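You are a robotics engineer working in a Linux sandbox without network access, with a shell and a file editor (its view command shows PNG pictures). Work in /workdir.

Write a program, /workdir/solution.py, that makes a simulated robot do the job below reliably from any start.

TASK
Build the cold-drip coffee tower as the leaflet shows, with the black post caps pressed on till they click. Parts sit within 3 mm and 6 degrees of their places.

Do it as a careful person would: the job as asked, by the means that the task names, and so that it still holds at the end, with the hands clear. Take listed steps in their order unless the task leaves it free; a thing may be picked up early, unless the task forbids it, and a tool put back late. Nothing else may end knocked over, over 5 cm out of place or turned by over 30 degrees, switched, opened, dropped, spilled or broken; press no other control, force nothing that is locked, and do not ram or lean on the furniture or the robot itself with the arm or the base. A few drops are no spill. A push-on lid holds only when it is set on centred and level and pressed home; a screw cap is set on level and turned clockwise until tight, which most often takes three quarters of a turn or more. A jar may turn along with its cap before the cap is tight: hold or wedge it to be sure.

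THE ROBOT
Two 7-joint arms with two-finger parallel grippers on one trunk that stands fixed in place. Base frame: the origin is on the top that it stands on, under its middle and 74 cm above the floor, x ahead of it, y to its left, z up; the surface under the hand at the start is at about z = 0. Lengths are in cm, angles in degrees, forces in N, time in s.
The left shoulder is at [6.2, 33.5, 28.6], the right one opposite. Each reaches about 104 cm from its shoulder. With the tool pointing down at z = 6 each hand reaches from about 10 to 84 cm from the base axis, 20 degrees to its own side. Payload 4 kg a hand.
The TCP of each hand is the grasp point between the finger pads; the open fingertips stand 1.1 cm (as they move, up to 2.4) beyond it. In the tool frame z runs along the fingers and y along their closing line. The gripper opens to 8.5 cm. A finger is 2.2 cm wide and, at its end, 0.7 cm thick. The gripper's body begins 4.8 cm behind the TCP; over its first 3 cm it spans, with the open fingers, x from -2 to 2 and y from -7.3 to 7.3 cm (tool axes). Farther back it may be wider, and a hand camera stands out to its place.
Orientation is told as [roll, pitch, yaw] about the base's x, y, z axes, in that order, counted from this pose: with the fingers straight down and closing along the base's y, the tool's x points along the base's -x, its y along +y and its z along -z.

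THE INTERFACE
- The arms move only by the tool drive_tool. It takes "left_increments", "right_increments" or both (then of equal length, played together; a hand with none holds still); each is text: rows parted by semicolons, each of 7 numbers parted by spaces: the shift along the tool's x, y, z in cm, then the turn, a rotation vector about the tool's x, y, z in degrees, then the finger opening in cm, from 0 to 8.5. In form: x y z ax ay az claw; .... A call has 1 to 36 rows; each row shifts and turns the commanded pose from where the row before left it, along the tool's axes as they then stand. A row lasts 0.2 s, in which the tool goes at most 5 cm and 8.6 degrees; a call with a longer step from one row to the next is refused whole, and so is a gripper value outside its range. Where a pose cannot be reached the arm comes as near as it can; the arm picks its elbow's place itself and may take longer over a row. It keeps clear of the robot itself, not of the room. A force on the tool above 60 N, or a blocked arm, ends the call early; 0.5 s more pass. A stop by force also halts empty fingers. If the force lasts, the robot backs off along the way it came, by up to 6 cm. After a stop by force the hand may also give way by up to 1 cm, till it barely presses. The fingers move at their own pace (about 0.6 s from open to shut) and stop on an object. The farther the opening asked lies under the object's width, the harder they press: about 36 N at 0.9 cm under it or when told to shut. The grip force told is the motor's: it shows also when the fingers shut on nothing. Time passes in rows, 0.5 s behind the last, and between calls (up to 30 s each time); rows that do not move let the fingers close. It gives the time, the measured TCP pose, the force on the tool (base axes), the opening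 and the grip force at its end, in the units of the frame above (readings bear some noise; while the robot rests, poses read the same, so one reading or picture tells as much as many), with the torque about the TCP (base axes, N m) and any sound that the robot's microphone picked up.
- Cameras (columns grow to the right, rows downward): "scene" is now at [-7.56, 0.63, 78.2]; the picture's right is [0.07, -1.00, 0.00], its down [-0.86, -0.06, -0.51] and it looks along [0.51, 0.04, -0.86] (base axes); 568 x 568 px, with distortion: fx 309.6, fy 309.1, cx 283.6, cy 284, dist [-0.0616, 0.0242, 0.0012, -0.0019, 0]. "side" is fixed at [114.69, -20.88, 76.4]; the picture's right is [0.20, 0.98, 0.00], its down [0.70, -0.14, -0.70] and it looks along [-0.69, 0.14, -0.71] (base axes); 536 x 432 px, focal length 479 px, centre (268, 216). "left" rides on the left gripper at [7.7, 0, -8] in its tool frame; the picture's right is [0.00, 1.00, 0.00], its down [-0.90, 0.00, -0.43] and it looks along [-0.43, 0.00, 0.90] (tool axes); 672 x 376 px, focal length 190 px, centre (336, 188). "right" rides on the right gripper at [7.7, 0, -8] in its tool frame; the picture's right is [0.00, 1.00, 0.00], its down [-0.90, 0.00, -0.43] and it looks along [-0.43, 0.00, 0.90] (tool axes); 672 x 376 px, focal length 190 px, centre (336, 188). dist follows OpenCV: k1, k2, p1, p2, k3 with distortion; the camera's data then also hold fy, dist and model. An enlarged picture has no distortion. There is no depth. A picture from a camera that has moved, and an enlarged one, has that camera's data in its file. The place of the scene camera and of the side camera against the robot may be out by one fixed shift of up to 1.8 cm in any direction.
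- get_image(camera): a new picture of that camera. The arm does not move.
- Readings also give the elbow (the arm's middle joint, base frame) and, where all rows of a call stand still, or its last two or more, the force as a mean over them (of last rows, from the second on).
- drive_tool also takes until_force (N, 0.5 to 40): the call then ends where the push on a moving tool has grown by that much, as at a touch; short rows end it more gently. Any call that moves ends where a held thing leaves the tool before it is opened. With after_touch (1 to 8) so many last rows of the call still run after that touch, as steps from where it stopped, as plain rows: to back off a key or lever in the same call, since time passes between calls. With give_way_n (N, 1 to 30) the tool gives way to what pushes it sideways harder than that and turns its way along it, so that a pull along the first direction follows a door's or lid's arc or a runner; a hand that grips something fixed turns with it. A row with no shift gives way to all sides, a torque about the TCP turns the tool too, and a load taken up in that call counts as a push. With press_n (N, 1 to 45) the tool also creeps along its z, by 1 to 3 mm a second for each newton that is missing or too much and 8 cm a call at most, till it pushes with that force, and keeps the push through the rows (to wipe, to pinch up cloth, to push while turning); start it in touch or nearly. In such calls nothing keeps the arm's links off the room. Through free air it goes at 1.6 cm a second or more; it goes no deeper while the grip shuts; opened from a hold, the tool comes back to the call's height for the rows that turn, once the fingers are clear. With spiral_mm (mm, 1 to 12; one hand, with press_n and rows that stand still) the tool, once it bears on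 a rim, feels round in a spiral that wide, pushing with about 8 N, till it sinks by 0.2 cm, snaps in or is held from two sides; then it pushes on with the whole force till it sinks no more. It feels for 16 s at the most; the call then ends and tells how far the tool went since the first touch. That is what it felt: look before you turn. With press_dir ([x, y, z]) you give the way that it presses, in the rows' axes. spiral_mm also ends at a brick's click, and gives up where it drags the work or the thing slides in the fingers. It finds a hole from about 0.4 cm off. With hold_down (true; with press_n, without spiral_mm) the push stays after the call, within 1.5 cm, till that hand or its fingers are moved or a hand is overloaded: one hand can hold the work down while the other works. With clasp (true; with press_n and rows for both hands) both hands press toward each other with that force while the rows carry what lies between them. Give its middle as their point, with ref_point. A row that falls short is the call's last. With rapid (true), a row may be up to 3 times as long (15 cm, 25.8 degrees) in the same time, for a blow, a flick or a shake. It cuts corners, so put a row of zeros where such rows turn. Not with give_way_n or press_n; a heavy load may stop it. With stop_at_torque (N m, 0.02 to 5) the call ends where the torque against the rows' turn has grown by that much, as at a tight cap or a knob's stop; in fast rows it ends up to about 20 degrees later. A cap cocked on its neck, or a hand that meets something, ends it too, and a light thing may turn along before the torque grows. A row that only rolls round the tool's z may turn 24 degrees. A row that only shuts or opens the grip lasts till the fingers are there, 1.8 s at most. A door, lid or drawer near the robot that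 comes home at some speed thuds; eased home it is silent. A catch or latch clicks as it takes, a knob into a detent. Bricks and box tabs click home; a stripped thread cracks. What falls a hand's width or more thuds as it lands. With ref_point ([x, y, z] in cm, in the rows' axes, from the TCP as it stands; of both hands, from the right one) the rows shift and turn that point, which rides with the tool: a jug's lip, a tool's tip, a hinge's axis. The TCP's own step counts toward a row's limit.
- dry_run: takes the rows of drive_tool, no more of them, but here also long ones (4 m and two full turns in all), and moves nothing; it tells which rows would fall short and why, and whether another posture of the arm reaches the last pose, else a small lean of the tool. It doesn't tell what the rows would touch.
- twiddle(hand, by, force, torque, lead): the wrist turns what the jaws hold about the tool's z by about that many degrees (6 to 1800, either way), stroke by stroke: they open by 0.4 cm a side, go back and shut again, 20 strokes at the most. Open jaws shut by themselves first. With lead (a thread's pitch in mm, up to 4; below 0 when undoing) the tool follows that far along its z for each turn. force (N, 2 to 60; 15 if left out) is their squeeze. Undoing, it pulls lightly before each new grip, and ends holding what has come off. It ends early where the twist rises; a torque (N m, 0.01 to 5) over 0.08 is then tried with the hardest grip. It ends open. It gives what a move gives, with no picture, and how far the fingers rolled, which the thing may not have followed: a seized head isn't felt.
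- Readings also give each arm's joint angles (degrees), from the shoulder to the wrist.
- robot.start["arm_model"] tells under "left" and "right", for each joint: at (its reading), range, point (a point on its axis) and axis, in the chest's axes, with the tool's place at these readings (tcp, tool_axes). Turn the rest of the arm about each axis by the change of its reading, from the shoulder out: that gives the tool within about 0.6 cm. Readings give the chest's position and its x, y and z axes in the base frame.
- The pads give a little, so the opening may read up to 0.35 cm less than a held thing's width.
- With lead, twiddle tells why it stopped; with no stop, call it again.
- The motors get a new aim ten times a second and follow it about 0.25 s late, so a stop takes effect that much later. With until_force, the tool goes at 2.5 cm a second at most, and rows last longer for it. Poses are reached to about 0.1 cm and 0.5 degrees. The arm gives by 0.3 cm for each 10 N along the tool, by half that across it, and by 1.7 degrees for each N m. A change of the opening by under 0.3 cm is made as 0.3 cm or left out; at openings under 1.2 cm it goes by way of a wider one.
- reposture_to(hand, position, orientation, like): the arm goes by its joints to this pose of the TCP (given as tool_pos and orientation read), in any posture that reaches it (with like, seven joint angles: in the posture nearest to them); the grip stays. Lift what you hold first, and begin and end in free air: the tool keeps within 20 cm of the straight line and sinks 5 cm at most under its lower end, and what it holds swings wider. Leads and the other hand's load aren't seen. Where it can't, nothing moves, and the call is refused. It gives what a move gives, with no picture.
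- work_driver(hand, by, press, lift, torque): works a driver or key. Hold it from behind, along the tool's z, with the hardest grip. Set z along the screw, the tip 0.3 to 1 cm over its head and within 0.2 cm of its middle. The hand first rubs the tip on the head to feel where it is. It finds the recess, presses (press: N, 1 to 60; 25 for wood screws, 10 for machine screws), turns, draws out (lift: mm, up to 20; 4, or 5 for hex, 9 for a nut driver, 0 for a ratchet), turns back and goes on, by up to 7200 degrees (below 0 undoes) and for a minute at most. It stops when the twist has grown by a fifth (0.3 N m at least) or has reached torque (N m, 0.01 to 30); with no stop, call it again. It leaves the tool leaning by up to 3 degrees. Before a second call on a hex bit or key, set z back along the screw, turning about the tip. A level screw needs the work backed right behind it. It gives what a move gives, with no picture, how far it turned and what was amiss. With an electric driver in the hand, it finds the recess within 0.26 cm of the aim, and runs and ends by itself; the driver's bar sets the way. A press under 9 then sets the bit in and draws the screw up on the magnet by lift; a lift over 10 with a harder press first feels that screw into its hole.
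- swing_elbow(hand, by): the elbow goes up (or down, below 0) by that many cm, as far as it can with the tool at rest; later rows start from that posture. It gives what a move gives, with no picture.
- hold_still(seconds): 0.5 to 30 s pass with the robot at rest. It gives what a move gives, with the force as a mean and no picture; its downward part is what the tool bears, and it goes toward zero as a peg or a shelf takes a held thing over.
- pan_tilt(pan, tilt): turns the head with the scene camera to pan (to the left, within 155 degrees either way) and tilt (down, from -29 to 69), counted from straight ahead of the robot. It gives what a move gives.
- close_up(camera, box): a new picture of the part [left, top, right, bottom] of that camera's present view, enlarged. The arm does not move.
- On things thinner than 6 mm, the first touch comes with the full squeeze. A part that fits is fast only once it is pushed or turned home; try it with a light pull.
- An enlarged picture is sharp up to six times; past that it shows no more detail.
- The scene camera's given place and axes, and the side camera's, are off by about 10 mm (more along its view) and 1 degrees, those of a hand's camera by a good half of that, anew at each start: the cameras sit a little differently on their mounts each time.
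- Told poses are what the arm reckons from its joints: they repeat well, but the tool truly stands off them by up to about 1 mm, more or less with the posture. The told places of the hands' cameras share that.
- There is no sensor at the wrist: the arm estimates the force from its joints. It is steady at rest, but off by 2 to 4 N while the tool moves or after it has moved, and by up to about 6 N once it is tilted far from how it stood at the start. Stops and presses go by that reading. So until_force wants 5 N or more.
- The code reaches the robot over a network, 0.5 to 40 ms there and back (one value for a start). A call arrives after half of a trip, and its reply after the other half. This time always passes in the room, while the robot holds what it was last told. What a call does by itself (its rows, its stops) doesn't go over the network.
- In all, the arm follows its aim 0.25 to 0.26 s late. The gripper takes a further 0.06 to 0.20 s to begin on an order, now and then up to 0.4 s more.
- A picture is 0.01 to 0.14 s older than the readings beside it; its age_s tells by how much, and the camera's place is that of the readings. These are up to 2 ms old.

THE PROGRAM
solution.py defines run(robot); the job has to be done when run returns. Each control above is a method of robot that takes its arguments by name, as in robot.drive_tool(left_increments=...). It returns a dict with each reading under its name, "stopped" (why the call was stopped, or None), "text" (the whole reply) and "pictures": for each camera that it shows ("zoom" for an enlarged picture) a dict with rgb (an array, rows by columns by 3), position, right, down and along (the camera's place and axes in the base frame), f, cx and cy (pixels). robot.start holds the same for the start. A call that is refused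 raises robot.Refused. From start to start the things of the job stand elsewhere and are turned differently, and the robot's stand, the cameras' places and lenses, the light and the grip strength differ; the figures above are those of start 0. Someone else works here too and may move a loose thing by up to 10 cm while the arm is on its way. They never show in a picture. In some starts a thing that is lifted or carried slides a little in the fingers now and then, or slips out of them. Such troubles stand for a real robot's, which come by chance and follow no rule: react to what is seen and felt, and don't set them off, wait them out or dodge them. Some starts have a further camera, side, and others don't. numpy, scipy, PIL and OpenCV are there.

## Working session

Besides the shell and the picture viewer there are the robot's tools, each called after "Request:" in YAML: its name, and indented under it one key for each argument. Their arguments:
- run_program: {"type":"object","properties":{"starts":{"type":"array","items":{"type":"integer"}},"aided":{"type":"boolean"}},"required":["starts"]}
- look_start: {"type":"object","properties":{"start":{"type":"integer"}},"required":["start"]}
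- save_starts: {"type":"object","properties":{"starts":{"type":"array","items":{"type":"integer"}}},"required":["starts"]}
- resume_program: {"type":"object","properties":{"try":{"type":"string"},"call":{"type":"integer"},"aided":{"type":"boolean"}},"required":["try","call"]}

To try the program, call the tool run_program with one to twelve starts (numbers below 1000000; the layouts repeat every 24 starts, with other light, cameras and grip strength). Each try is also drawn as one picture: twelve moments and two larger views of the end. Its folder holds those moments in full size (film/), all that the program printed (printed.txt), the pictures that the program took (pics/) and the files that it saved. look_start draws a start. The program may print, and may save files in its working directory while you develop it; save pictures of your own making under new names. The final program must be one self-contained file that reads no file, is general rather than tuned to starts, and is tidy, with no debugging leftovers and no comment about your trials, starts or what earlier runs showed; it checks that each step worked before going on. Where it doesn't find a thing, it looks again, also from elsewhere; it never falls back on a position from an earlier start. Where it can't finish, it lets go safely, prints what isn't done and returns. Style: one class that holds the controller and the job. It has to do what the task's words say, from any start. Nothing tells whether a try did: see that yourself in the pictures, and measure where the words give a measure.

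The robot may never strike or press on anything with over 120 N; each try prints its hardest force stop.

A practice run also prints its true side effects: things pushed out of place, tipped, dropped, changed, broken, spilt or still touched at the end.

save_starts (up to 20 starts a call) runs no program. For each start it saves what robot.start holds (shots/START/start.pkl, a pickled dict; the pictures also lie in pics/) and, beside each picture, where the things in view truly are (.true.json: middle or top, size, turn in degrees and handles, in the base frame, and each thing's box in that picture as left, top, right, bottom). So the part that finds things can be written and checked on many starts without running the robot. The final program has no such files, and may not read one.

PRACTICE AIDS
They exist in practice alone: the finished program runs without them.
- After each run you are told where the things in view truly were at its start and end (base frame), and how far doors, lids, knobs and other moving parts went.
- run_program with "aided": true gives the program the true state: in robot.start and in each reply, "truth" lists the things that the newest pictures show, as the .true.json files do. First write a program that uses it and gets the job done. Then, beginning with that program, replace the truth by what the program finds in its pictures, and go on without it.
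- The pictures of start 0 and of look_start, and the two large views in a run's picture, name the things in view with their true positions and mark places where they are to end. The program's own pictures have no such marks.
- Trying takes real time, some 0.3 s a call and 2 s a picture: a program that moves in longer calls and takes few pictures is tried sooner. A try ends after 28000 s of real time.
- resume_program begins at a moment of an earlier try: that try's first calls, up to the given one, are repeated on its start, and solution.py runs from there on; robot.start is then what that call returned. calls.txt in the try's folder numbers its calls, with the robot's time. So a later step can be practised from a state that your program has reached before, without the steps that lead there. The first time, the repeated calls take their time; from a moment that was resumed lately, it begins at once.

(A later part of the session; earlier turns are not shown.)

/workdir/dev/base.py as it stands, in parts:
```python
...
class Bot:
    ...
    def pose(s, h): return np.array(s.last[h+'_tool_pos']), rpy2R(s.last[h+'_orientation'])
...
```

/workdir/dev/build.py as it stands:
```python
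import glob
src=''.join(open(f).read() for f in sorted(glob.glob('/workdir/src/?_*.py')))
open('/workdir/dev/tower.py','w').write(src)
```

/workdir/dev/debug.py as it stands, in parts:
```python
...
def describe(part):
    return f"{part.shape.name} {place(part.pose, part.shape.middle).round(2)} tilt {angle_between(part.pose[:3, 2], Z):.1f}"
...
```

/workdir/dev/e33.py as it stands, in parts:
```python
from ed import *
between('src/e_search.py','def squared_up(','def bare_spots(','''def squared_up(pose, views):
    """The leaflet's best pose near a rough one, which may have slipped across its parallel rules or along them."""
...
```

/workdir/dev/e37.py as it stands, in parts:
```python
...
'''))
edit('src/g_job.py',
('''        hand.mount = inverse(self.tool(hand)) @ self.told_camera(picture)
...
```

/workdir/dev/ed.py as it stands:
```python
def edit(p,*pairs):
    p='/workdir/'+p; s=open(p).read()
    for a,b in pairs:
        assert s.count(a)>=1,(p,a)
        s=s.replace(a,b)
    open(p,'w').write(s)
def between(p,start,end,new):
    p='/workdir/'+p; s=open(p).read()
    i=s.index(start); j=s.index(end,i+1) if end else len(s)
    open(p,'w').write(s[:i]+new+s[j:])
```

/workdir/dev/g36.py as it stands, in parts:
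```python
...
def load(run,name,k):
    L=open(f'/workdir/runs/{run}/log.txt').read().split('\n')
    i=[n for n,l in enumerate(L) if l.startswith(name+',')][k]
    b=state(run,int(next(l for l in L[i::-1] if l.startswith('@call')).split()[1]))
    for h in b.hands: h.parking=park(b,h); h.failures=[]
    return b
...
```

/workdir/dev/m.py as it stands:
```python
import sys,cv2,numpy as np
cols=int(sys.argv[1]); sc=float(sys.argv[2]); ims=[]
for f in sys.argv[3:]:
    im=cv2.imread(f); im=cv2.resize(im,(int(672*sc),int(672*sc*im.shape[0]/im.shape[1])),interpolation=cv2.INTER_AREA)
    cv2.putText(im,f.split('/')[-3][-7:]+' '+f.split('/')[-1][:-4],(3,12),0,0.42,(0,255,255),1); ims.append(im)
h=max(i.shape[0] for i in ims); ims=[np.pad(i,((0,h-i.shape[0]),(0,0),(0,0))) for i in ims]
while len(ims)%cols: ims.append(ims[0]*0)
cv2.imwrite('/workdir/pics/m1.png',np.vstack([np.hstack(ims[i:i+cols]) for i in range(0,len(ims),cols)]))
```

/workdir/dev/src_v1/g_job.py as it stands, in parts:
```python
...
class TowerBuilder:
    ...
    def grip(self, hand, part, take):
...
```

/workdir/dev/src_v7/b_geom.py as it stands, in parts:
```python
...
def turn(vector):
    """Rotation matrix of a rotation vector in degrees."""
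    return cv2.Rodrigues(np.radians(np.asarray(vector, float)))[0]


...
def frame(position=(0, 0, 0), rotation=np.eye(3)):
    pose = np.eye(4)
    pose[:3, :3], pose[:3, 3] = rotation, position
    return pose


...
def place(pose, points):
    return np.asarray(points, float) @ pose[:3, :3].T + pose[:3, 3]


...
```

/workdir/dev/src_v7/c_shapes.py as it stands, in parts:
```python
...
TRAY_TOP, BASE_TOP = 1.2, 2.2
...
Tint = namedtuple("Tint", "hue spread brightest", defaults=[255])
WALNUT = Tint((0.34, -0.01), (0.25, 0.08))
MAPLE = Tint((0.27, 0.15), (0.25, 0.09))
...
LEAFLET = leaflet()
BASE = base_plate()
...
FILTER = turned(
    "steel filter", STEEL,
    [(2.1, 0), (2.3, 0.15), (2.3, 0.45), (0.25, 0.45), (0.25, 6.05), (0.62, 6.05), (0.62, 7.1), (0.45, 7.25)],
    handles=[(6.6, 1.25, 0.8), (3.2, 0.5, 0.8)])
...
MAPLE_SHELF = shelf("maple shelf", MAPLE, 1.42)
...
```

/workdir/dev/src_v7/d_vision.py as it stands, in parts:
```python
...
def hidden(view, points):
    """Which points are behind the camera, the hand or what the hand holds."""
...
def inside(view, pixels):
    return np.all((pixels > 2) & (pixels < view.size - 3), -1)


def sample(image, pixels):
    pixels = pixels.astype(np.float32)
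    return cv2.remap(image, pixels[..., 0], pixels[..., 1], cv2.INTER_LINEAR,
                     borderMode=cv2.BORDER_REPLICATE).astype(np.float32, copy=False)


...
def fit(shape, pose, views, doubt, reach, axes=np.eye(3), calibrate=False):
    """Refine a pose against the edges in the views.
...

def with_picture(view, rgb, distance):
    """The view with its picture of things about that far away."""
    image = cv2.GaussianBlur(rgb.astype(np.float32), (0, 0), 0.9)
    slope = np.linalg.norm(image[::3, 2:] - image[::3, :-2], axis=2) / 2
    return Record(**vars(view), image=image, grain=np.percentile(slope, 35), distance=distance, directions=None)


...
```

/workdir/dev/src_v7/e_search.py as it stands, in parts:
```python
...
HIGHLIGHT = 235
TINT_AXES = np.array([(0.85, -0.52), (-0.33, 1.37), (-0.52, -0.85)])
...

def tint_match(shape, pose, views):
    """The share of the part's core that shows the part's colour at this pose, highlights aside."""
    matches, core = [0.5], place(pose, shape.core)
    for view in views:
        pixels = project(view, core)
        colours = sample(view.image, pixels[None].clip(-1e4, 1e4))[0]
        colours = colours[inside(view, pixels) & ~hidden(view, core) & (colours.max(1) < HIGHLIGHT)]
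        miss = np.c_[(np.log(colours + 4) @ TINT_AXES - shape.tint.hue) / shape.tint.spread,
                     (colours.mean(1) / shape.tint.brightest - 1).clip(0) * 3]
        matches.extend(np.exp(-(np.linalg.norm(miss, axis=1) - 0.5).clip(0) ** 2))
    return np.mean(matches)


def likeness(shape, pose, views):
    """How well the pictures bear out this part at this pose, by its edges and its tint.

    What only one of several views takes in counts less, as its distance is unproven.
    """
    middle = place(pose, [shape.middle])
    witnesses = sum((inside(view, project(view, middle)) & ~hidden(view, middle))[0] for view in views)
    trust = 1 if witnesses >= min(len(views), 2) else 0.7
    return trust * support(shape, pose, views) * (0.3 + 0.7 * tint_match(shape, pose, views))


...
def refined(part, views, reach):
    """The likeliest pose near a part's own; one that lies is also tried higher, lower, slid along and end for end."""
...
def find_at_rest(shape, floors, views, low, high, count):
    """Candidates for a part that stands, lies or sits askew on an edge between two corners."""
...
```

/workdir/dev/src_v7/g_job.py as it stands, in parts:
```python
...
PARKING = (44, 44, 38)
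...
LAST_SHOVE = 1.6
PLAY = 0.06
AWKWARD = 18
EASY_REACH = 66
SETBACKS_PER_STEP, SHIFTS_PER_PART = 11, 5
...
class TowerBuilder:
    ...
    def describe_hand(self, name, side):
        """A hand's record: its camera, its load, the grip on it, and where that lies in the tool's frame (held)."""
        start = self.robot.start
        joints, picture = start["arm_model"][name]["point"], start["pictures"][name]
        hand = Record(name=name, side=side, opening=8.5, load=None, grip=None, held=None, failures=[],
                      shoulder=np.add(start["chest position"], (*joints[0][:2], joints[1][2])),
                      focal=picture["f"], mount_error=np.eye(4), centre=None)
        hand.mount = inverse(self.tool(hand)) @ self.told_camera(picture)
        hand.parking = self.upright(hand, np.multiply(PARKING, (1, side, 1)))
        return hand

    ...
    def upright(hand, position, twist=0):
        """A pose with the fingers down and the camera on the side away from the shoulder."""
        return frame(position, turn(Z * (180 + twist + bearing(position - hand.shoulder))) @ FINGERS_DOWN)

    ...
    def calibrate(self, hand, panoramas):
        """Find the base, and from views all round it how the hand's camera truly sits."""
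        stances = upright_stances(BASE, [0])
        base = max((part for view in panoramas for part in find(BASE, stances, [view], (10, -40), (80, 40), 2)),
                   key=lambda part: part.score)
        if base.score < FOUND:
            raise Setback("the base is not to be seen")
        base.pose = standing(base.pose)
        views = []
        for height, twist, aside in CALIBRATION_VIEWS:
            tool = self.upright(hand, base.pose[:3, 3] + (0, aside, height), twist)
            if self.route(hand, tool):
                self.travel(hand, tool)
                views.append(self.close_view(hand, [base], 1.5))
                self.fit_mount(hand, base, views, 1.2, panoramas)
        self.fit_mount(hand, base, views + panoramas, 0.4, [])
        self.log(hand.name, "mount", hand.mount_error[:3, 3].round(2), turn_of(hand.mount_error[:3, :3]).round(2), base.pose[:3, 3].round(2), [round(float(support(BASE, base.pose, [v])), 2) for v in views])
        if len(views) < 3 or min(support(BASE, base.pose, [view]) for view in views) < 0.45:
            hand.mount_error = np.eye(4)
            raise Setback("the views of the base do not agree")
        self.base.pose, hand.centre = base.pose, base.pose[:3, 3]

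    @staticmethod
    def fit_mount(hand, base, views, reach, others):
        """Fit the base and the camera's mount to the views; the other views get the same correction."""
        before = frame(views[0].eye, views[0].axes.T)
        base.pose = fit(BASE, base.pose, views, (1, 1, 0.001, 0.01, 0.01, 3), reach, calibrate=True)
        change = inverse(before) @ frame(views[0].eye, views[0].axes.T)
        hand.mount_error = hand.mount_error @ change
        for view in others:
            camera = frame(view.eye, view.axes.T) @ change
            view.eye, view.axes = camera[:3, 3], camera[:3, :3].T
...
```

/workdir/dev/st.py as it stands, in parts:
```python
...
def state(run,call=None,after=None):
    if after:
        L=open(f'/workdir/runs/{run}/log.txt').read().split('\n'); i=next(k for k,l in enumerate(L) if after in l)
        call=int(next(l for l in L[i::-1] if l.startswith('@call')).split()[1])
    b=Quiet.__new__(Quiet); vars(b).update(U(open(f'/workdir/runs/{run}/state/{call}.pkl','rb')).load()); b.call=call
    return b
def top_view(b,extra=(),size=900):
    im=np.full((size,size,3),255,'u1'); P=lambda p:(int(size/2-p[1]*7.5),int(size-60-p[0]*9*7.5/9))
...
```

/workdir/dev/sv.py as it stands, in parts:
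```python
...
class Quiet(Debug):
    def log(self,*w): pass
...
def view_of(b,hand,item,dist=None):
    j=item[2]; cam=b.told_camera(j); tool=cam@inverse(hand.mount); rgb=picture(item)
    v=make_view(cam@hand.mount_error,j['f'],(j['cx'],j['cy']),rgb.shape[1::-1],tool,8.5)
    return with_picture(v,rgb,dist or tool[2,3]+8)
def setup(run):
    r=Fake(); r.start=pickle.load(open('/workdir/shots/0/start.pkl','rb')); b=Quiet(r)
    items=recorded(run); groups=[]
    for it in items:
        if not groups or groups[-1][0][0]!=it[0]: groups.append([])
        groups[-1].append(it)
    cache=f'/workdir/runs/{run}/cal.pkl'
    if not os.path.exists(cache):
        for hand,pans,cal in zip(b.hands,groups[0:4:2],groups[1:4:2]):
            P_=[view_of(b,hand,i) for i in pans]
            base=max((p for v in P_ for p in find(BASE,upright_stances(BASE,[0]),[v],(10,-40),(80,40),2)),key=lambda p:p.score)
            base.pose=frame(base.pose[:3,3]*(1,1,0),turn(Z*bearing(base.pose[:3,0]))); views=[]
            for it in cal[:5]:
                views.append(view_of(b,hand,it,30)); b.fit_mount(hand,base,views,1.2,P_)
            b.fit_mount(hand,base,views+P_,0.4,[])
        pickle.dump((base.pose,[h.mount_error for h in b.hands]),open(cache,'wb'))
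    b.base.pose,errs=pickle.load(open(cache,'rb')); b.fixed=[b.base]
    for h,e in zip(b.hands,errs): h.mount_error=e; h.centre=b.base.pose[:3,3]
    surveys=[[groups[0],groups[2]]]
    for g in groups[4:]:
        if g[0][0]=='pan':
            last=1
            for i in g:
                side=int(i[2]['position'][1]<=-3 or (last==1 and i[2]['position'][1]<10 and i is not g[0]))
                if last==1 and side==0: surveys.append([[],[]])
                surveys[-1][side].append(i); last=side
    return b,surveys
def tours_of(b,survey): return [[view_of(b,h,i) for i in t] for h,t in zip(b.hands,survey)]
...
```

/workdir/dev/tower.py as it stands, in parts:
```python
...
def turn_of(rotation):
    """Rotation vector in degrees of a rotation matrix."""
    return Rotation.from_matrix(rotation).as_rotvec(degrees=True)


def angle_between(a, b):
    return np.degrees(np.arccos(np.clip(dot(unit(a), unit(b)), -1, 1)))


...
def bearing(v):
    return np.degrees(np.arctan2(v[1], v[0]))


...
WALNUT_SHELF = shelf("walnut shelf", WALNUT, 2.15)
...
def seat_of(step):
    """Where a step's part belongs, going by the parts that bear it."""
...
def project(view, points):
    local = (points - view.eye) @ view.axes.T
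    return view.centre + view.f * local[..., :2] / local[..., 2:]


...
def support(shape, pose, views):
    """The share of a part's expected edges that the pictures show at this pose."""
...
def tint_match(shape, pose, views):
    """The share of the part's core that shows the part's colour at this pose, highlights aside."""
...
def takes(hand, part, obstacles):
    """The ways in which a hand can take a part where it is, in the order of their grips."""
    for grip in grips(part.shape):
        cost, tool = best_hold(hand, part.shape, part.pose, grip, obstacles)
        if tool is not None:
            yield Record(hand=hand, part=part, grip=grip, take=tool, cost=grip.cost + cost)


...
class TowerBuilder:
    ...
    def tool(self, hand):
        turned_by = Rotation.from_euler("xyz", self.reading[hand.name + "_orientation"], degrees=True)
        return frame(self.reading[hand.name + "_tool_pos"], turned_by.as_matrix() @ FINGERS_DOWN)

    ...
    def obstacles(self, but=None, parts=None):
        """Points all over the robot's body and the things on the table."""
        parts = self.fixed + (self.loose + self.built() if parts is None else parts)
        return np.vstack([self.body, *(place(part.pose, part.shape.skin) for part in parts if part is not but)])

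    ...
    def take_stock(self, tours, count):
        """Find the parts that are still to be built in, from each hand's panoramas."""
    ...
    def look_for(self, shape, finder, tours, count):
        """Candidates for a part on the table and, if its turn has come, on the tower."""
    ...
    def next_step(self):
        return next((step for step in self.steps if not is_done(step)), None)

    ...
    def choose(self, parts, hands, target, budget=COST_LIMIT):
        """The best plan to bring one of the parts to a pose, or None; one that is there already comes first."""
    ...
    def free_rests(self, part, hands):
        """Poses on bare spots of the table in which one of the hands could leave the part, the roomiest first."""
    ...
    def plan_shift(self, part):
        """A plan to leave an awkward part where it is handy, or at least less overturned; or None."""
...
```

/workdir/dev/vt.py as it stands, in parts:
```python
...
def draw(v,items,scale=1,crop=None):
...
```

View /workdir/runs/041_start214/film.png

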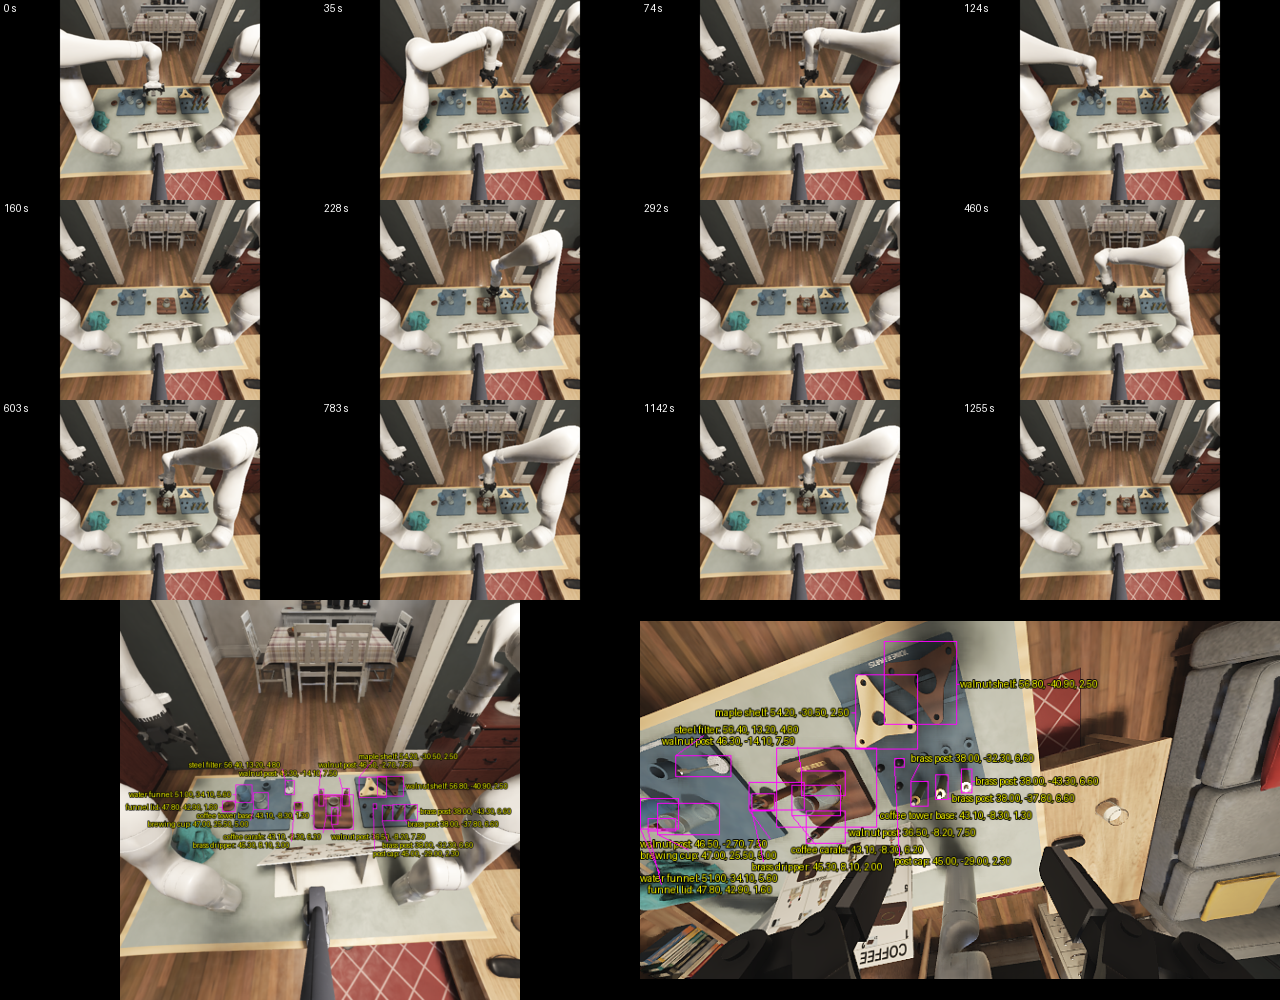

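View /workdir/runs/041_start215/film.png

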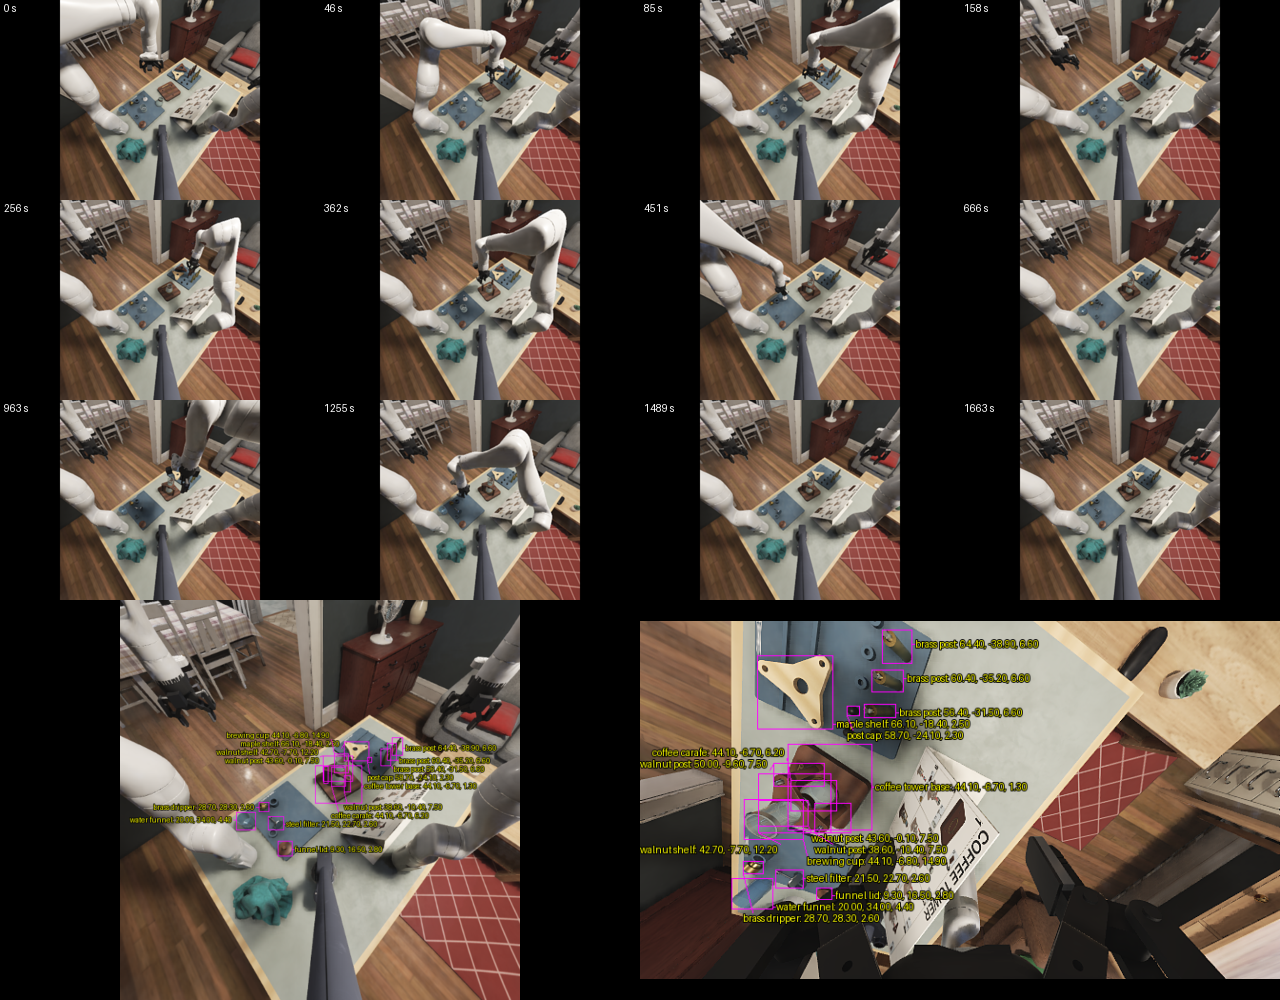

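```bash
cd /workdir/dev; cat > g39.py <<'EOF'
from st import *
import tower
b,S=setup('041_start214'); print([[len(t) for t in s] for s in S], b.base.pose[:3,3].round(2),[ (h.mount_error[:3,3].round(2),turn_of(h.mount_error[:3,:3]).round(2)) for h in b.hands])
T=tours_of(b,S[0]); C=b.look_for(WALNUT_SHELF,find_at_rest,T,14)
for p in sorted(C,key=lambda p:-p.merit)[:5]: print(describe(p),f'score {p.score:.2f} merit {p.merit:.2f} support {support(p.shape,p.pose,T[1]):.2f} tint {tint_match(p.shape,p.pose,T[1]):.2f}')
from vt import draw
p=min(C,key=lambda p:np.linalg.norm(p.pose[:2,3]-(57,-39))); print('nearest',describe(p),p.score)
os.makedirs('/workdir/pics/x/y',exist_ok=True)
for k,v in enumerate(T[1]):
    im=draw(v,[(p.shape,p.pose)]); c=project(v,p.pose[None,:3,3])[0].astype(int); x,y=np.clip(c-(210,120),0,np.array(im.shape[1::-1])-(420,240))
    cv2.imwrite(f'/workdir/pics/x/y/v{k}.png',im[y:y+240,x:x+420,::-1])
EOF
python3 g39.py; cd ..; python3 dev/m.py 2 0.9 pics/x/y/v?.png
```

```text
[[4, 4], [4, 4], [4, 4], [4, 4], [4, 4], [4, 4], [4, 4], [4, 4], [4, 4], [4, 4], [4, 4], [4, 4]] [43.02 -8.3   0.  ] [(array([ 0.68, -0.29,  0.29]), array([-0.17,  0.18, -0.27])), (array([-0.46, -0.23,  1.06]), array([ 0.02,  0.15, -0.42]))]
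walnut shelf [ 58.46 -40.87   2.54] tilt 0.4 score 0.50 merit 0.50 support 0.82 tint 0.44
walnut shelf [ 58.46 -40.87   2.54] tilt 0.4 score 0.50 merit 0.50 support 0.82 tint 0.44
walnut shelf [43.03 -8.23  1.73] tilt 0.3 score 0.21 merit 0.21 support 0.21 tint 0.30
walnut shelf [ 54.93 -29.07   2.56] tilt 0.4 score 0.18 merit 0.18 support 0.59 tint 0.02
walnut shelf [ 54.93 -29.07   2.56] tilt 0.4 score 0.18 merit 0.18 support 0.59 tint 0.02
nearest walnut shelf [ 58.46 -40.87   2.54] tilt 0.4 0.49886874954771865
```

View /workdir/pics/m1.png

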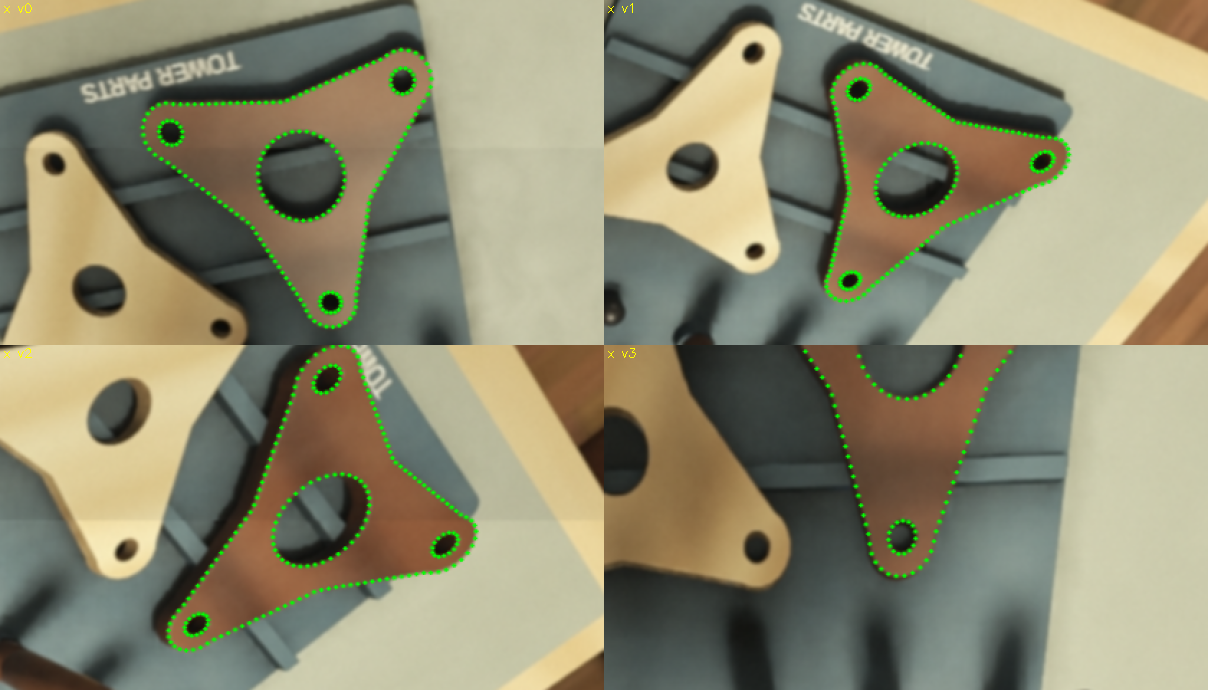

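```bash
cd /workdir/dev; cat > g39.py <<'EOF'
from st import *
import tower
b,S=setup('041_start214')
T=tours_of(b,S[0]); b.take_stock(T,14)
for p in b.loose:
    V=T[int(p.pose[1,3]<0)]; print(describe(p),f'score {p.score:.2f} support {support(p.shape,p.pose,V):.2f} tint {tint_match(p.shape,p.pose,V):.2f}')
print()
for p in sorted([p for p in b.cands if p.shape.folds],key=lambda p:-p.merit)[:8]: print(describe(p),f'merit {p.merit:.2f} support {support(p.shape,p.pose,T[1]):.2f} tint {tint_match(p.shape,p.pose,T[1]):.2f}')
EOF
python3 g39.py
```

```text
water funnel [50.93 34.19  5.66] tilt 0.0 score 0.76 support 0.77 tint 0.99
brass dripper [45.25  8.2   2.  ] tilt 0.4 score 0.66 support 0.75 tint 0.82
steel filter [56.34 13.28  4.83] tilt 0.6 score 0.64 support 0.64 tint 0.99
carafe [43.32 16.81  5.24] tilt 0.2 score 0.63 support 0.64 tint 1.00
maple shelf [ 58.46 -40.87   2.54] tilt 0.5 score 0.63 support 0.73 tint 0.81
post cap [ 39.44 -26.49   2.27] tilt 1.9 score 0.57 support 0.70 tint 0.75
brewing cup [46.93 25.6   5.05] tilt 0.1 score 0.57 support 0.57 tint 1.00
post cap [ 44.94 -28.97   2.28] tilt 0.8 score 0.57 support 0.69 tint 0.75
funnel lid [47.72 42.94  1.71] tilt 0.6 score 0.55 support 0.63 tint 0.81
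post cap [ 44.94 -23.98   2.26] tilt 1.4 score 0.54 support 0.70 tint 0.68
brass post [ 37.96 -43.29   6.6 ] tilt 0.2 score 0.54 support 0.63 tint 0.78
brass post [ 37.94 -32.3    6.56] tilt 0.2 score 0.51 support 0.61 tint 0.75
brass post [ 37.95 -37.79   6.63] tilt 0.5 score 0.48 support 0.58 tint 0.76
walnut post [ 44.49 -45.99   7.86] tilt 0.1 score 0.42 support 0.59 tint 0.59
walnut post [ 44.47 -40.48   7.84] tilt 0.2 score 0.40 support 0.60 tint 0.53
walnut shelf [36.73 -8.77  5.18] tilt 54.6 score 0.43 support 0.36 tint 0.37
walnut post [ 44.46 -35.     7.8 ] tilt 0.2 score 0.38 support 0.59 tint 0.49

maple shelf [ 58.46 -40.87   2.54] tilt 0.5 merit 0.63 support 0.73 tint 0.81
maple shelf [ 58.46 -40.87   2.54] tilt 0.5 merit 0.63 support 0.72 tint 0.81
maple shelf [ 54.93 -29.07   2.56] tilt 0.4 merit 0.61 support 0.74 tint 0.76
maple shelf [ 54.93 -29.07   2.56] tilt 0.4 merit 0.61 support 0.74 tint 0.76
walnut shelf [ 58.46 -40.87   2.54] tilt 0.4 merit 0.50 support 0.82 tint 0.44
walnut shelf [ 58.46 -40.87   2.54] tilt 0.4 merit 0.50 support 0.82 tint 0.44
walnut shelf [ 58.46 -40.87   2.54] tilt 0.4 merit 0.50 support 0.82 tint 0.44
walnut shelf [ 58.46 -40.87   2.54] tilt 0.4 merit 0.50 support 0.82 tint 0.44
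```

```bash
cd /workdir/dev; ls -d ../runs/*/state/first.pk | wc -l; cat > g40.py <<'EOF'
from st import *
import sys
def hues(shape,pose,views,pts=None):
    out=[]; core=place(pose,shape.core if pts is None else pts)
    for v in views:
        px=project(v,core); c=sample(v.image,px[None].clip(-1e4,1e4))[0]
        out.append(c[inside(v,px)&~hidden(v,core)&(c.max(1)<HIGHLIGHT)])
    return np.vstack(out)
D={}; seen=set()
for f in sorted(glob.glob('/workdir/runs/*/state/first.pk'),reverse=True):
    run=f.split('/')[3]; s=run.split('start')[1]
    calls=sorted(int(os.path.basename(x)[:-4]) for x in glob.glob(f'/workdir/runs/{run}/state/*.pkl'))
    if s in seen or calls[0]!=0: continue
    try: b=state(run,calls[1]); F=pickle.load(open(f,'rb')); F=F if isinstance(F[0],list) else [F[:4],F[4:]]; assert len(b.loose)==17
    except Exception as e: continue
    seen.add(s)
    for k,V in enumerate(F):
        d={'base':hues(BASE,b.base.pose,V)}
        sh=[p for p in b.fixed if p.shape is LEAFLET]
        if sh: d['leaflet']=hues(LEAFLET,sh[0].pose,V)
        for p in b.loose:
            if (p.pose[1,3]<0)==k and p.score>.35: d[p.shape.name]=np.vstack([d.get(p.shape.name,np.zeros((0,3))),hues(p.shape,p.pose,V)])
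        D[(s,k)]=d
b,S=setup('041_start214'); T=tours_of(b,S[0]); V=T[1]
ws=frame((58.46,-40.87,2.04),turn(Z*60)); 
ws=max((fit(WALNUT_SHELF,ws@frame(rotation=turn(Z*a)),V,(.3,.3,.3,2,2,6),.5) for a in range(0,120,10)),key=lambda p:support(WALNUT_SHELF,p,V))
ms=max((fit(MAPLE_SHELF,frame((54.93,-29.07,2.04),turn(Z*a)),V,(.3,.3,.3,2,2,6),.5) for a in range(0,120,10)),key=lambda p:support(MAPLE_SHELF,p,V))
D[('214',1)]={'base':hues(BASE,b.base.pose,V),'walnut shelf':hues(WALNUT_SHELF,ws,V),'maple shelf':hues(MAPLE_SHELF,ms,V)}
pickle.dump(D,open('hues.pkl','wb')); print(len(D))
EOF
python3 g40.py; cat > g41.py <<'EOF'
from st import *
D=pickle.load(open('hues.pkl','rb'))
H=lambda c:np.median(np.log(c+4)@TINT_AXES,0)
B=np.array([H(d['base']) for d in D.values()]); print('base',B.mean(0).round(3),B.std(0).round(3),B.min(0).round(2),B.max(0).round(2),'214:',B[-1].round(2))
for n,s in SHAPES.items():
    R=[(H(d[n]),H(d['base']),np.median(d[n].mean(1))) for d in D.values() if n in d and len(d[n])>10]
    if len(R)<5 or n=='base': continue
    a,bb=np.array([r[0] for r in R]),np.array([r[1] for r in R])-B.mean(0)
    print(f'{n:14s} n {len(R)} model {s.tint.hue} mean {a.mean(0).round(2)} std {a.std(0).round(3)} less base {(a-bb).std(0).round(3)} slope {[round(np.polyfit(bb[:,i],a[:,i],1)[0],2).item() for i in (0,1)]} bright {np.percentile([r[2] for r in R],[0,50,100]).round()}')
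print('214',{n:H(c).round(2) for n,c in D[('214',1)].items()})
EOF
python3 g41.py
```

```text
73
121
base [0.34 0.01] [0.06 0.02] [ 0.2  -0.05] [0.49 0.09] 214: [0.42 0.09]
leaflet        n 119 model (0, 0.04) mean [0.08 0.04] std [0.03 0.02] less base [0.04 0.01] slope [0.38, 0.85] bright [157. 191. 210.]
carafe         n 60 model (0, 0.04) mean [-0.01  0.07] std [0.04 0.02] less base [0.02 0.01] slope [0.79, 0.95] bright [ 91. 111. 134.]
walnut post    n 60 model (0.34, -0.01) mean [ 0.3  -0.01] std [0.04 0.02] less base [0.02 0.01] slope [0.81, 0.91] bright [34. 43. 60.]
walnut shelf   n 61 model (0.34, -0.01) mean [0.37 0.01] std [0.04 0.02] less base [0.03 0.  ] slope [0.81, 1.04] bright [ 74.  95. 123.]
brewing cup    n 60 model (0, 0.04) mean [-0.05  0.05] std [0.04 0.02] less base [0.02 0.01] slope [0.76, 0.93] bright [ 99. 119. 143.]
steel filter   n 60 model (0.03, 0.02) mean [0.04 0.02] std [0.03 0.02] less base [0.02 0.01] slope [0.6, 0.65] bright [105. 201. 218.]
brass post     n 61 model (0.3, 0.27) mean [0.18 0.24] std [0.05 0.02] less base [0.04 0.01] slope [0.7, 0.91] bright [ 43.  56. 159.]
maple shelf    n 60 model (0.27, 0.15) mean [0.26 0.17] std [0.05 0.03] less base [0.04 0.01] slope [0.66, 1.09] bright [145. 173. 201.]
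post cap       n 60 model (0.03, 0.02) mean [0.04 0.01] std [0.04 0.02] less base [0.02 0.  ] slope [0.87, 1.03] bright [28. 36. 47.]
brass dripper  n 60 model (0.3, 0.27) mean [0.45 0.33] std [0.06 0.03] less base [0.05 0.02] slope [0.86, 0.89] bright [ 57.  92. 154.]
water funnel   n 60 model (-0.25, 0.02) mean [-0.23  0.02] std [0.05 0.02] less base [0.03 0.01] slope [0.85, 0.89] bright [ 80. 101. 133.]
funnel lid     n 60 model (0.34, -0.01) mean [0.45 0.02] std [0.05 0.02] less base [0.03 0.01] slope [0.85, 0.92] bright [ 46.  71. 103.]
214 {'base': array([0.42, 0.09]), 'walnut shelf': array([0.43, 0.1 ]), 'maple shelf': array([0.26, 0.23])}
```

```bash
cd /workdir/dev; cat > e38.py <<'EOF'
from ed import *
edit('src/c_shapes.py',('WALNUT = Tint((0.34, -0.01), (0.25, 0.08))','WALNUT = Tint((0.34, 0.0), (0.25, 0.08))'))
between('src/e_search.py','def tint_match(','def likeness(','''def core_colours(shape, pose, views):
    """The hues, less the cameras' casts, and the brightness that the part's core shows, highlights aside."""
    core, rows = place(pose, shape.core), [np.zeros((0, 3))]
    for view in views:
        pixels = project(view, core)
        colours = sample(view.image, pixels[None].clip(-1e4, 1e4))[0]
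        colours = colours[inside(view, pixels) & ~hidden(view, core) & (colours.max(1) < HIGHLIGHT)]
        rows.append(np.c_[np.log(colours + 4) @ TINT_AXES - view.cast, colours.mean(1)])
    return np.hsplit(np.vstack(rows), [2])


def tint_match(shape, pose, views):
    """The share of the part's core that shows the part's colour at this pose."""
    hues, brightness = core_colours(shape, pose, views)
    miss = np.c_[(hues - shape.tint.hue) / shape.tint.spread, (brightness / shape.tint.brightest - 1).clip(0) * 3]
    return np.mean([0.5, *np.exp(-(np.linalg.norm(miss, axis=1) - 0.5).clip(0) ** 2)])


''')
edit('src/d_vision.py',
('''def with_picture(view, rgb, distance):
    """The view with its picture of things about that far away."""''','''def with_picture(view, rgb, cast, distance):
    """The view with its picture, which has this colour cast, of things about that far away."""'''),
('''    return Record(**vars(view), image=image, grain=np.percentile(slope, 35), distance=distance, directions=None)
''','''    return Record(**vars(view), image=image, grain=np.percentile(slope, 35), cast=cast, distance=distance,
                  directions=None)
'''))
edit('src/g_job.py',
('mount_error=np.eye(4), centre=None)','mount_error=np.eye(4), cast=np.zeros(2), centre=None)'),
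('with_picture(view, rgb, distance)','with_picture(view, rgb, hand.cast, distance)'),
('''"""Find the base, and from views all round it how the hand's camera truly sits."""''','''"""Find the base, and from views all round it how the hand's camera truly sits and what colour cast it has."""'''),
('''        self.base.pose, hand.centre = base.pose, base.pose[:3, 3]
''','''        self.base.pose, hand.centre = base.pose, base.pose[:3, 3]
        self.balance_colours(hand, panoramas)

    def balance_colours(self, hand, panoramas):
        """Take the camera's colour cast from the hue in which it shows the base."""
        hue = np.median(core_colours(BASE, self.base.pose, panoramas)[0], 0)
        hand.cast = hand.cast + CAST_SHARE * (hue - BASE.tint.hue)
        self.log(hand.name, "cast", hand.cast.round(2))
        for view in panoramas:
            view.cast = hand.cast
'''),
('PLAY = 0.06\n','PLAY = 0.06\nCAST_SHARE = 0.85\n'))
edit('dev/sv.py',('with_picture(v,rgb,dist','with_picture(v,rgb,hand.cast,dist'),
('''    surveys=[[groups[0],groups[2]]]
''','''    surveys=[[groups[0],groups[2]]]
    for h,g in zip(b.hands,surveys[0]): b.balance_colours(h,[view_of(b,h,i) for i in g])
'''))
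edit('dev/st.py',('''b.call=call
''','''b.call=call
    for h in b.hands: vars(h).setdefault('cast',np.zeros(2)); vars(h).setdefault('parking',b.upright(h,np.multiply(PARKING,(1,h.side,1))))
'''))
EOF
python3 e38.py; (python3 g39.py > /tmp/a.txt 2>&1 &); cat > g42.py <<'EOF'
from st import *
import tower
b,S=setup('041_start215'); print(len(S),b.base.pose[:3,3].round(2),[h.cast.round(2) for h in b.hands]); P_=[]
for k,s in enumerate(S[2:],2):
    T=tours_of(b,s); C=find_at_rest(FILTER,(0,TRAY_TOP),T[0],np.array((8,5)),np.array((42,36)),6); p=max(C,key=lambda p:p.score)
    p.pose=refined(p,T[0],2); print(k,describe(p),f'axis {bearing(p.pose[:3,2]):.0f} score {likeness(FILTER,p.pose,T[0]):.2f}',flush=True); P_.append(p.pose)
pickle.dump(P_,open('/tmp/f215.pkl','wb'))
EOF
python3 g42.py; cat /tmp/a.txt
```

```text
13 [44.07 -6.79 -0.  ] [array([-0.1 ,  0.01]), array([ 0.03, -0.  ])]
2 steel filter [25.67 20.66  2.67] tilt 103.4 axis 148 score 0.60
3 steel filter [25.56 21.08  2.72] tilt 103.6 axis 140 score 0.56
4 steel filter [24.36 21.22  2.75] tilt 103.7 axis 109 score 0.55
5 steel filter [24.29 21.32  2.73] tilt 103.9 axis 97 score 0.54
6 steel filter [23.37 21.5   2.67] tilt 103.6 axis 74 score 0.51
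7 steel filter [22.23 22.07  2.68] tilt 104.2 axis 63 score 0.55
8 steel filter [21.51 22.46  2.7 ] tilt 104.1 axis 54 score 0.53
9 steel filter [21.51 22.43  2.73] tilt 103.7 axis 54 score 0.47
10 steel filter [21.49 22.51  2.68] tilt 104.4 axis 54 score 0.52
11 steel filter [21.37 22.59  2.66] tilt 103.8 axis 53 score 0.50
12 steel filter [21.42 22.57  2.65] tilt 103.5 axis 52 score 0.45
```

```bash
cd /workdir/dev; cat /tmp/a.txt | head -20; cat > g43.py <<'EOF'
from st import *
import tower,time
L=open('/workdir/runs/035_start119/log.txt').read().split('\n'); i=[n for n,l in enumerate(L) if l.startswith('steel filter,')][0]
b=state('035_start119',int(next(l for l in L[i::-1] if l.startswith('@call')).split()[1])); step=b.next_step(); part=next(p for p in b.loose if p.shape is FILTER)
print([ (h.name,h.shoulder.round(1)) for h in b.hands]); real=tower.can_get_to
P_=pickle.load(open('/tmp/f215.pkl','rb'))
for k in (0,2,4,6):
    part.pose=P_[k]; o=b.obstacles(but=part); print(describe(part))
    for h in b.hands:
        W=list(takes(h,part,o)); print('  ',h.name,len(W),'takes; reachable',sum(real(w,o) for w in W[:20]),'of first 20; pitches',sorted({round(float(angle_between(w.grip.tool[:3,2],-Z))) for w in W}),'leans',sorted({round(float(angle_between(w.take[:3,2],-Z))) for w in W})[:12])
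    for f in (real,lambda *a:True):
        tower.can_get_to=f; p=b.choose([part],b.hands,seat_of(step)); s=b.plan_shift(part); print('   direct',p and (p.hand.name,round(p.cost)),'shift',s and (s.hand.name,round(s.cost)),'free rests',len(b.free_rests(part,b.hands)))
    tower.can_get_to=real
cv2.imwrite('/workdir/pics/m1.png',top_view(b))
EOF
python3 g43.py
```

```text
walnut shelf [ 58.46 -40.87   2.54] tilt 0.4 score 0.81 support 0.82 tint 0.98
water funnel [50.93 34.19  5.66] tilt 0.0 score 0.75 support 0.77 tint 0.98
maple shelf [ 54.93 -29.07   2.56] tilt 0.4 score 0.72 support 0.74 tint 0.97
post cap [ 39.44 -26.49   2.27] tilt 1.9 score 0.68 support 0.70 tint 0.96
post cap [ 44.94 -23.98   2.26] tilt 1.4 score 0.68 support 0.70 tint 0.96
brass dripper [45.25  8.2   2.  ] tilt 0.4 score 0.67 support 0.75 tint 0.84
post cap [ 44.94 -28.97   2.28] tilt 0.8 score 0.67 support 0.69 tint 0.95
steel filter [56.34 13.28  4.83] tilt 0.6 score 0.64 support 0.64 tint 0.99
carafe [43.32 16.81  5.24] tilt 0.2 score 0.63 support 0.64 tint 0.99
brewing cup [46.93 25.6   5.05] tilt 0.1 score 0.57 support 0.57 tint 1.00
walnut post [ 44.47 -40.48   7.84] tilt 0.2 score 0.57 support 0.60 tint 0.93
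funnel lid [47.72 42.94  1.71] tilt 0.6 score 0.56 support 0.63 tint 0.83
walnut post [ 44.46 -35.     7.8 ] tilt 0.2 score 0.56 support 0.59 tint 0.93
walnut post [ 44.49 -45.99   7.86] tilt 0.1 score 0.55 support 0.59 tint 0.92
brass post [ 37.96 -43.29   6.6 ] tilt 0.2 score 0.53 support 0.63 tint 0.77
brass post [ 37.94 -32.3    6.56] tilt 0.2 score 0.51 support 0.61 tint 0.76
brass post [ 37.95 -37.79   6.63] tilt 0.5 score 0.50 support 0.58 tint 0.80

walnut shelf [ 58.46 -40.87   2.54] tilt 0.4 merit 0.81 support 0.82 tint 0.98
walnut shelf [ 58.46 -40.87   2.54] tilt 0.4 merit 0.81 support 0.82 tint 0.98
[('left', array([ 6. , 33. , 28.6])), ('right', array([  6. , -33. ,  28.6]))]
steel filter [25.67 20.66  2.67] tilt 103.4
   left 69 takes; reachable 20 of first 20; pitches [90, 105, 120, 135] leans [15, 17, 22, 29, 32, 47]
   right 40 takes; reachable 20 of first 20; pitches [120, 135] leans [17, 22, 32]
   direct None shift None free rests 45
   direct None shift None free rests 45
steel filter [24.36 21.22  2.75] tilt 103.7
   left 91 takes; reachable 20 of first 20; pitches [75, 90, 105, 120, 135] leans [15, 16, 21, 29, 31, 33, 41]
   right 64 takes; reachable 20 of first 20; pitches [105, 120, 135] leans [15, 16, 21, 29, 31]
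   direct None shift None free rests 45
   direct None shift None free rests 45
steel filter [23.37 21.5   2.67] tilt 103.6
   left 111 takes; reachable 20 of first 20; pitches [60, 75, 90, 105, 120, 135] leans [15, 16, 20, 21, 31, 32, 33, 46]
   right 70 takes; reachable 20 of first 20; pitches [90, 105, 120] leans [15, 21, 29, 33]
   direct None shift None free rests 45
   direct None shift None free rests 45
steel filter [21.51 22.46  2.7 ] tilt 104.1
   left 110 takes; reachable 20 of first 20; pitches [60, 75, 90, 105, 120] leans [15, 20, 21, 29, 32, 33, 46]
   right 57 takes; reachable 20 of first 20; pitches [75, 90, 105, 120] leans [21, 29, 32, 33, 43, 47, 53]
   direct None shift None free rests 45
   direct None shift None free rests 45
```

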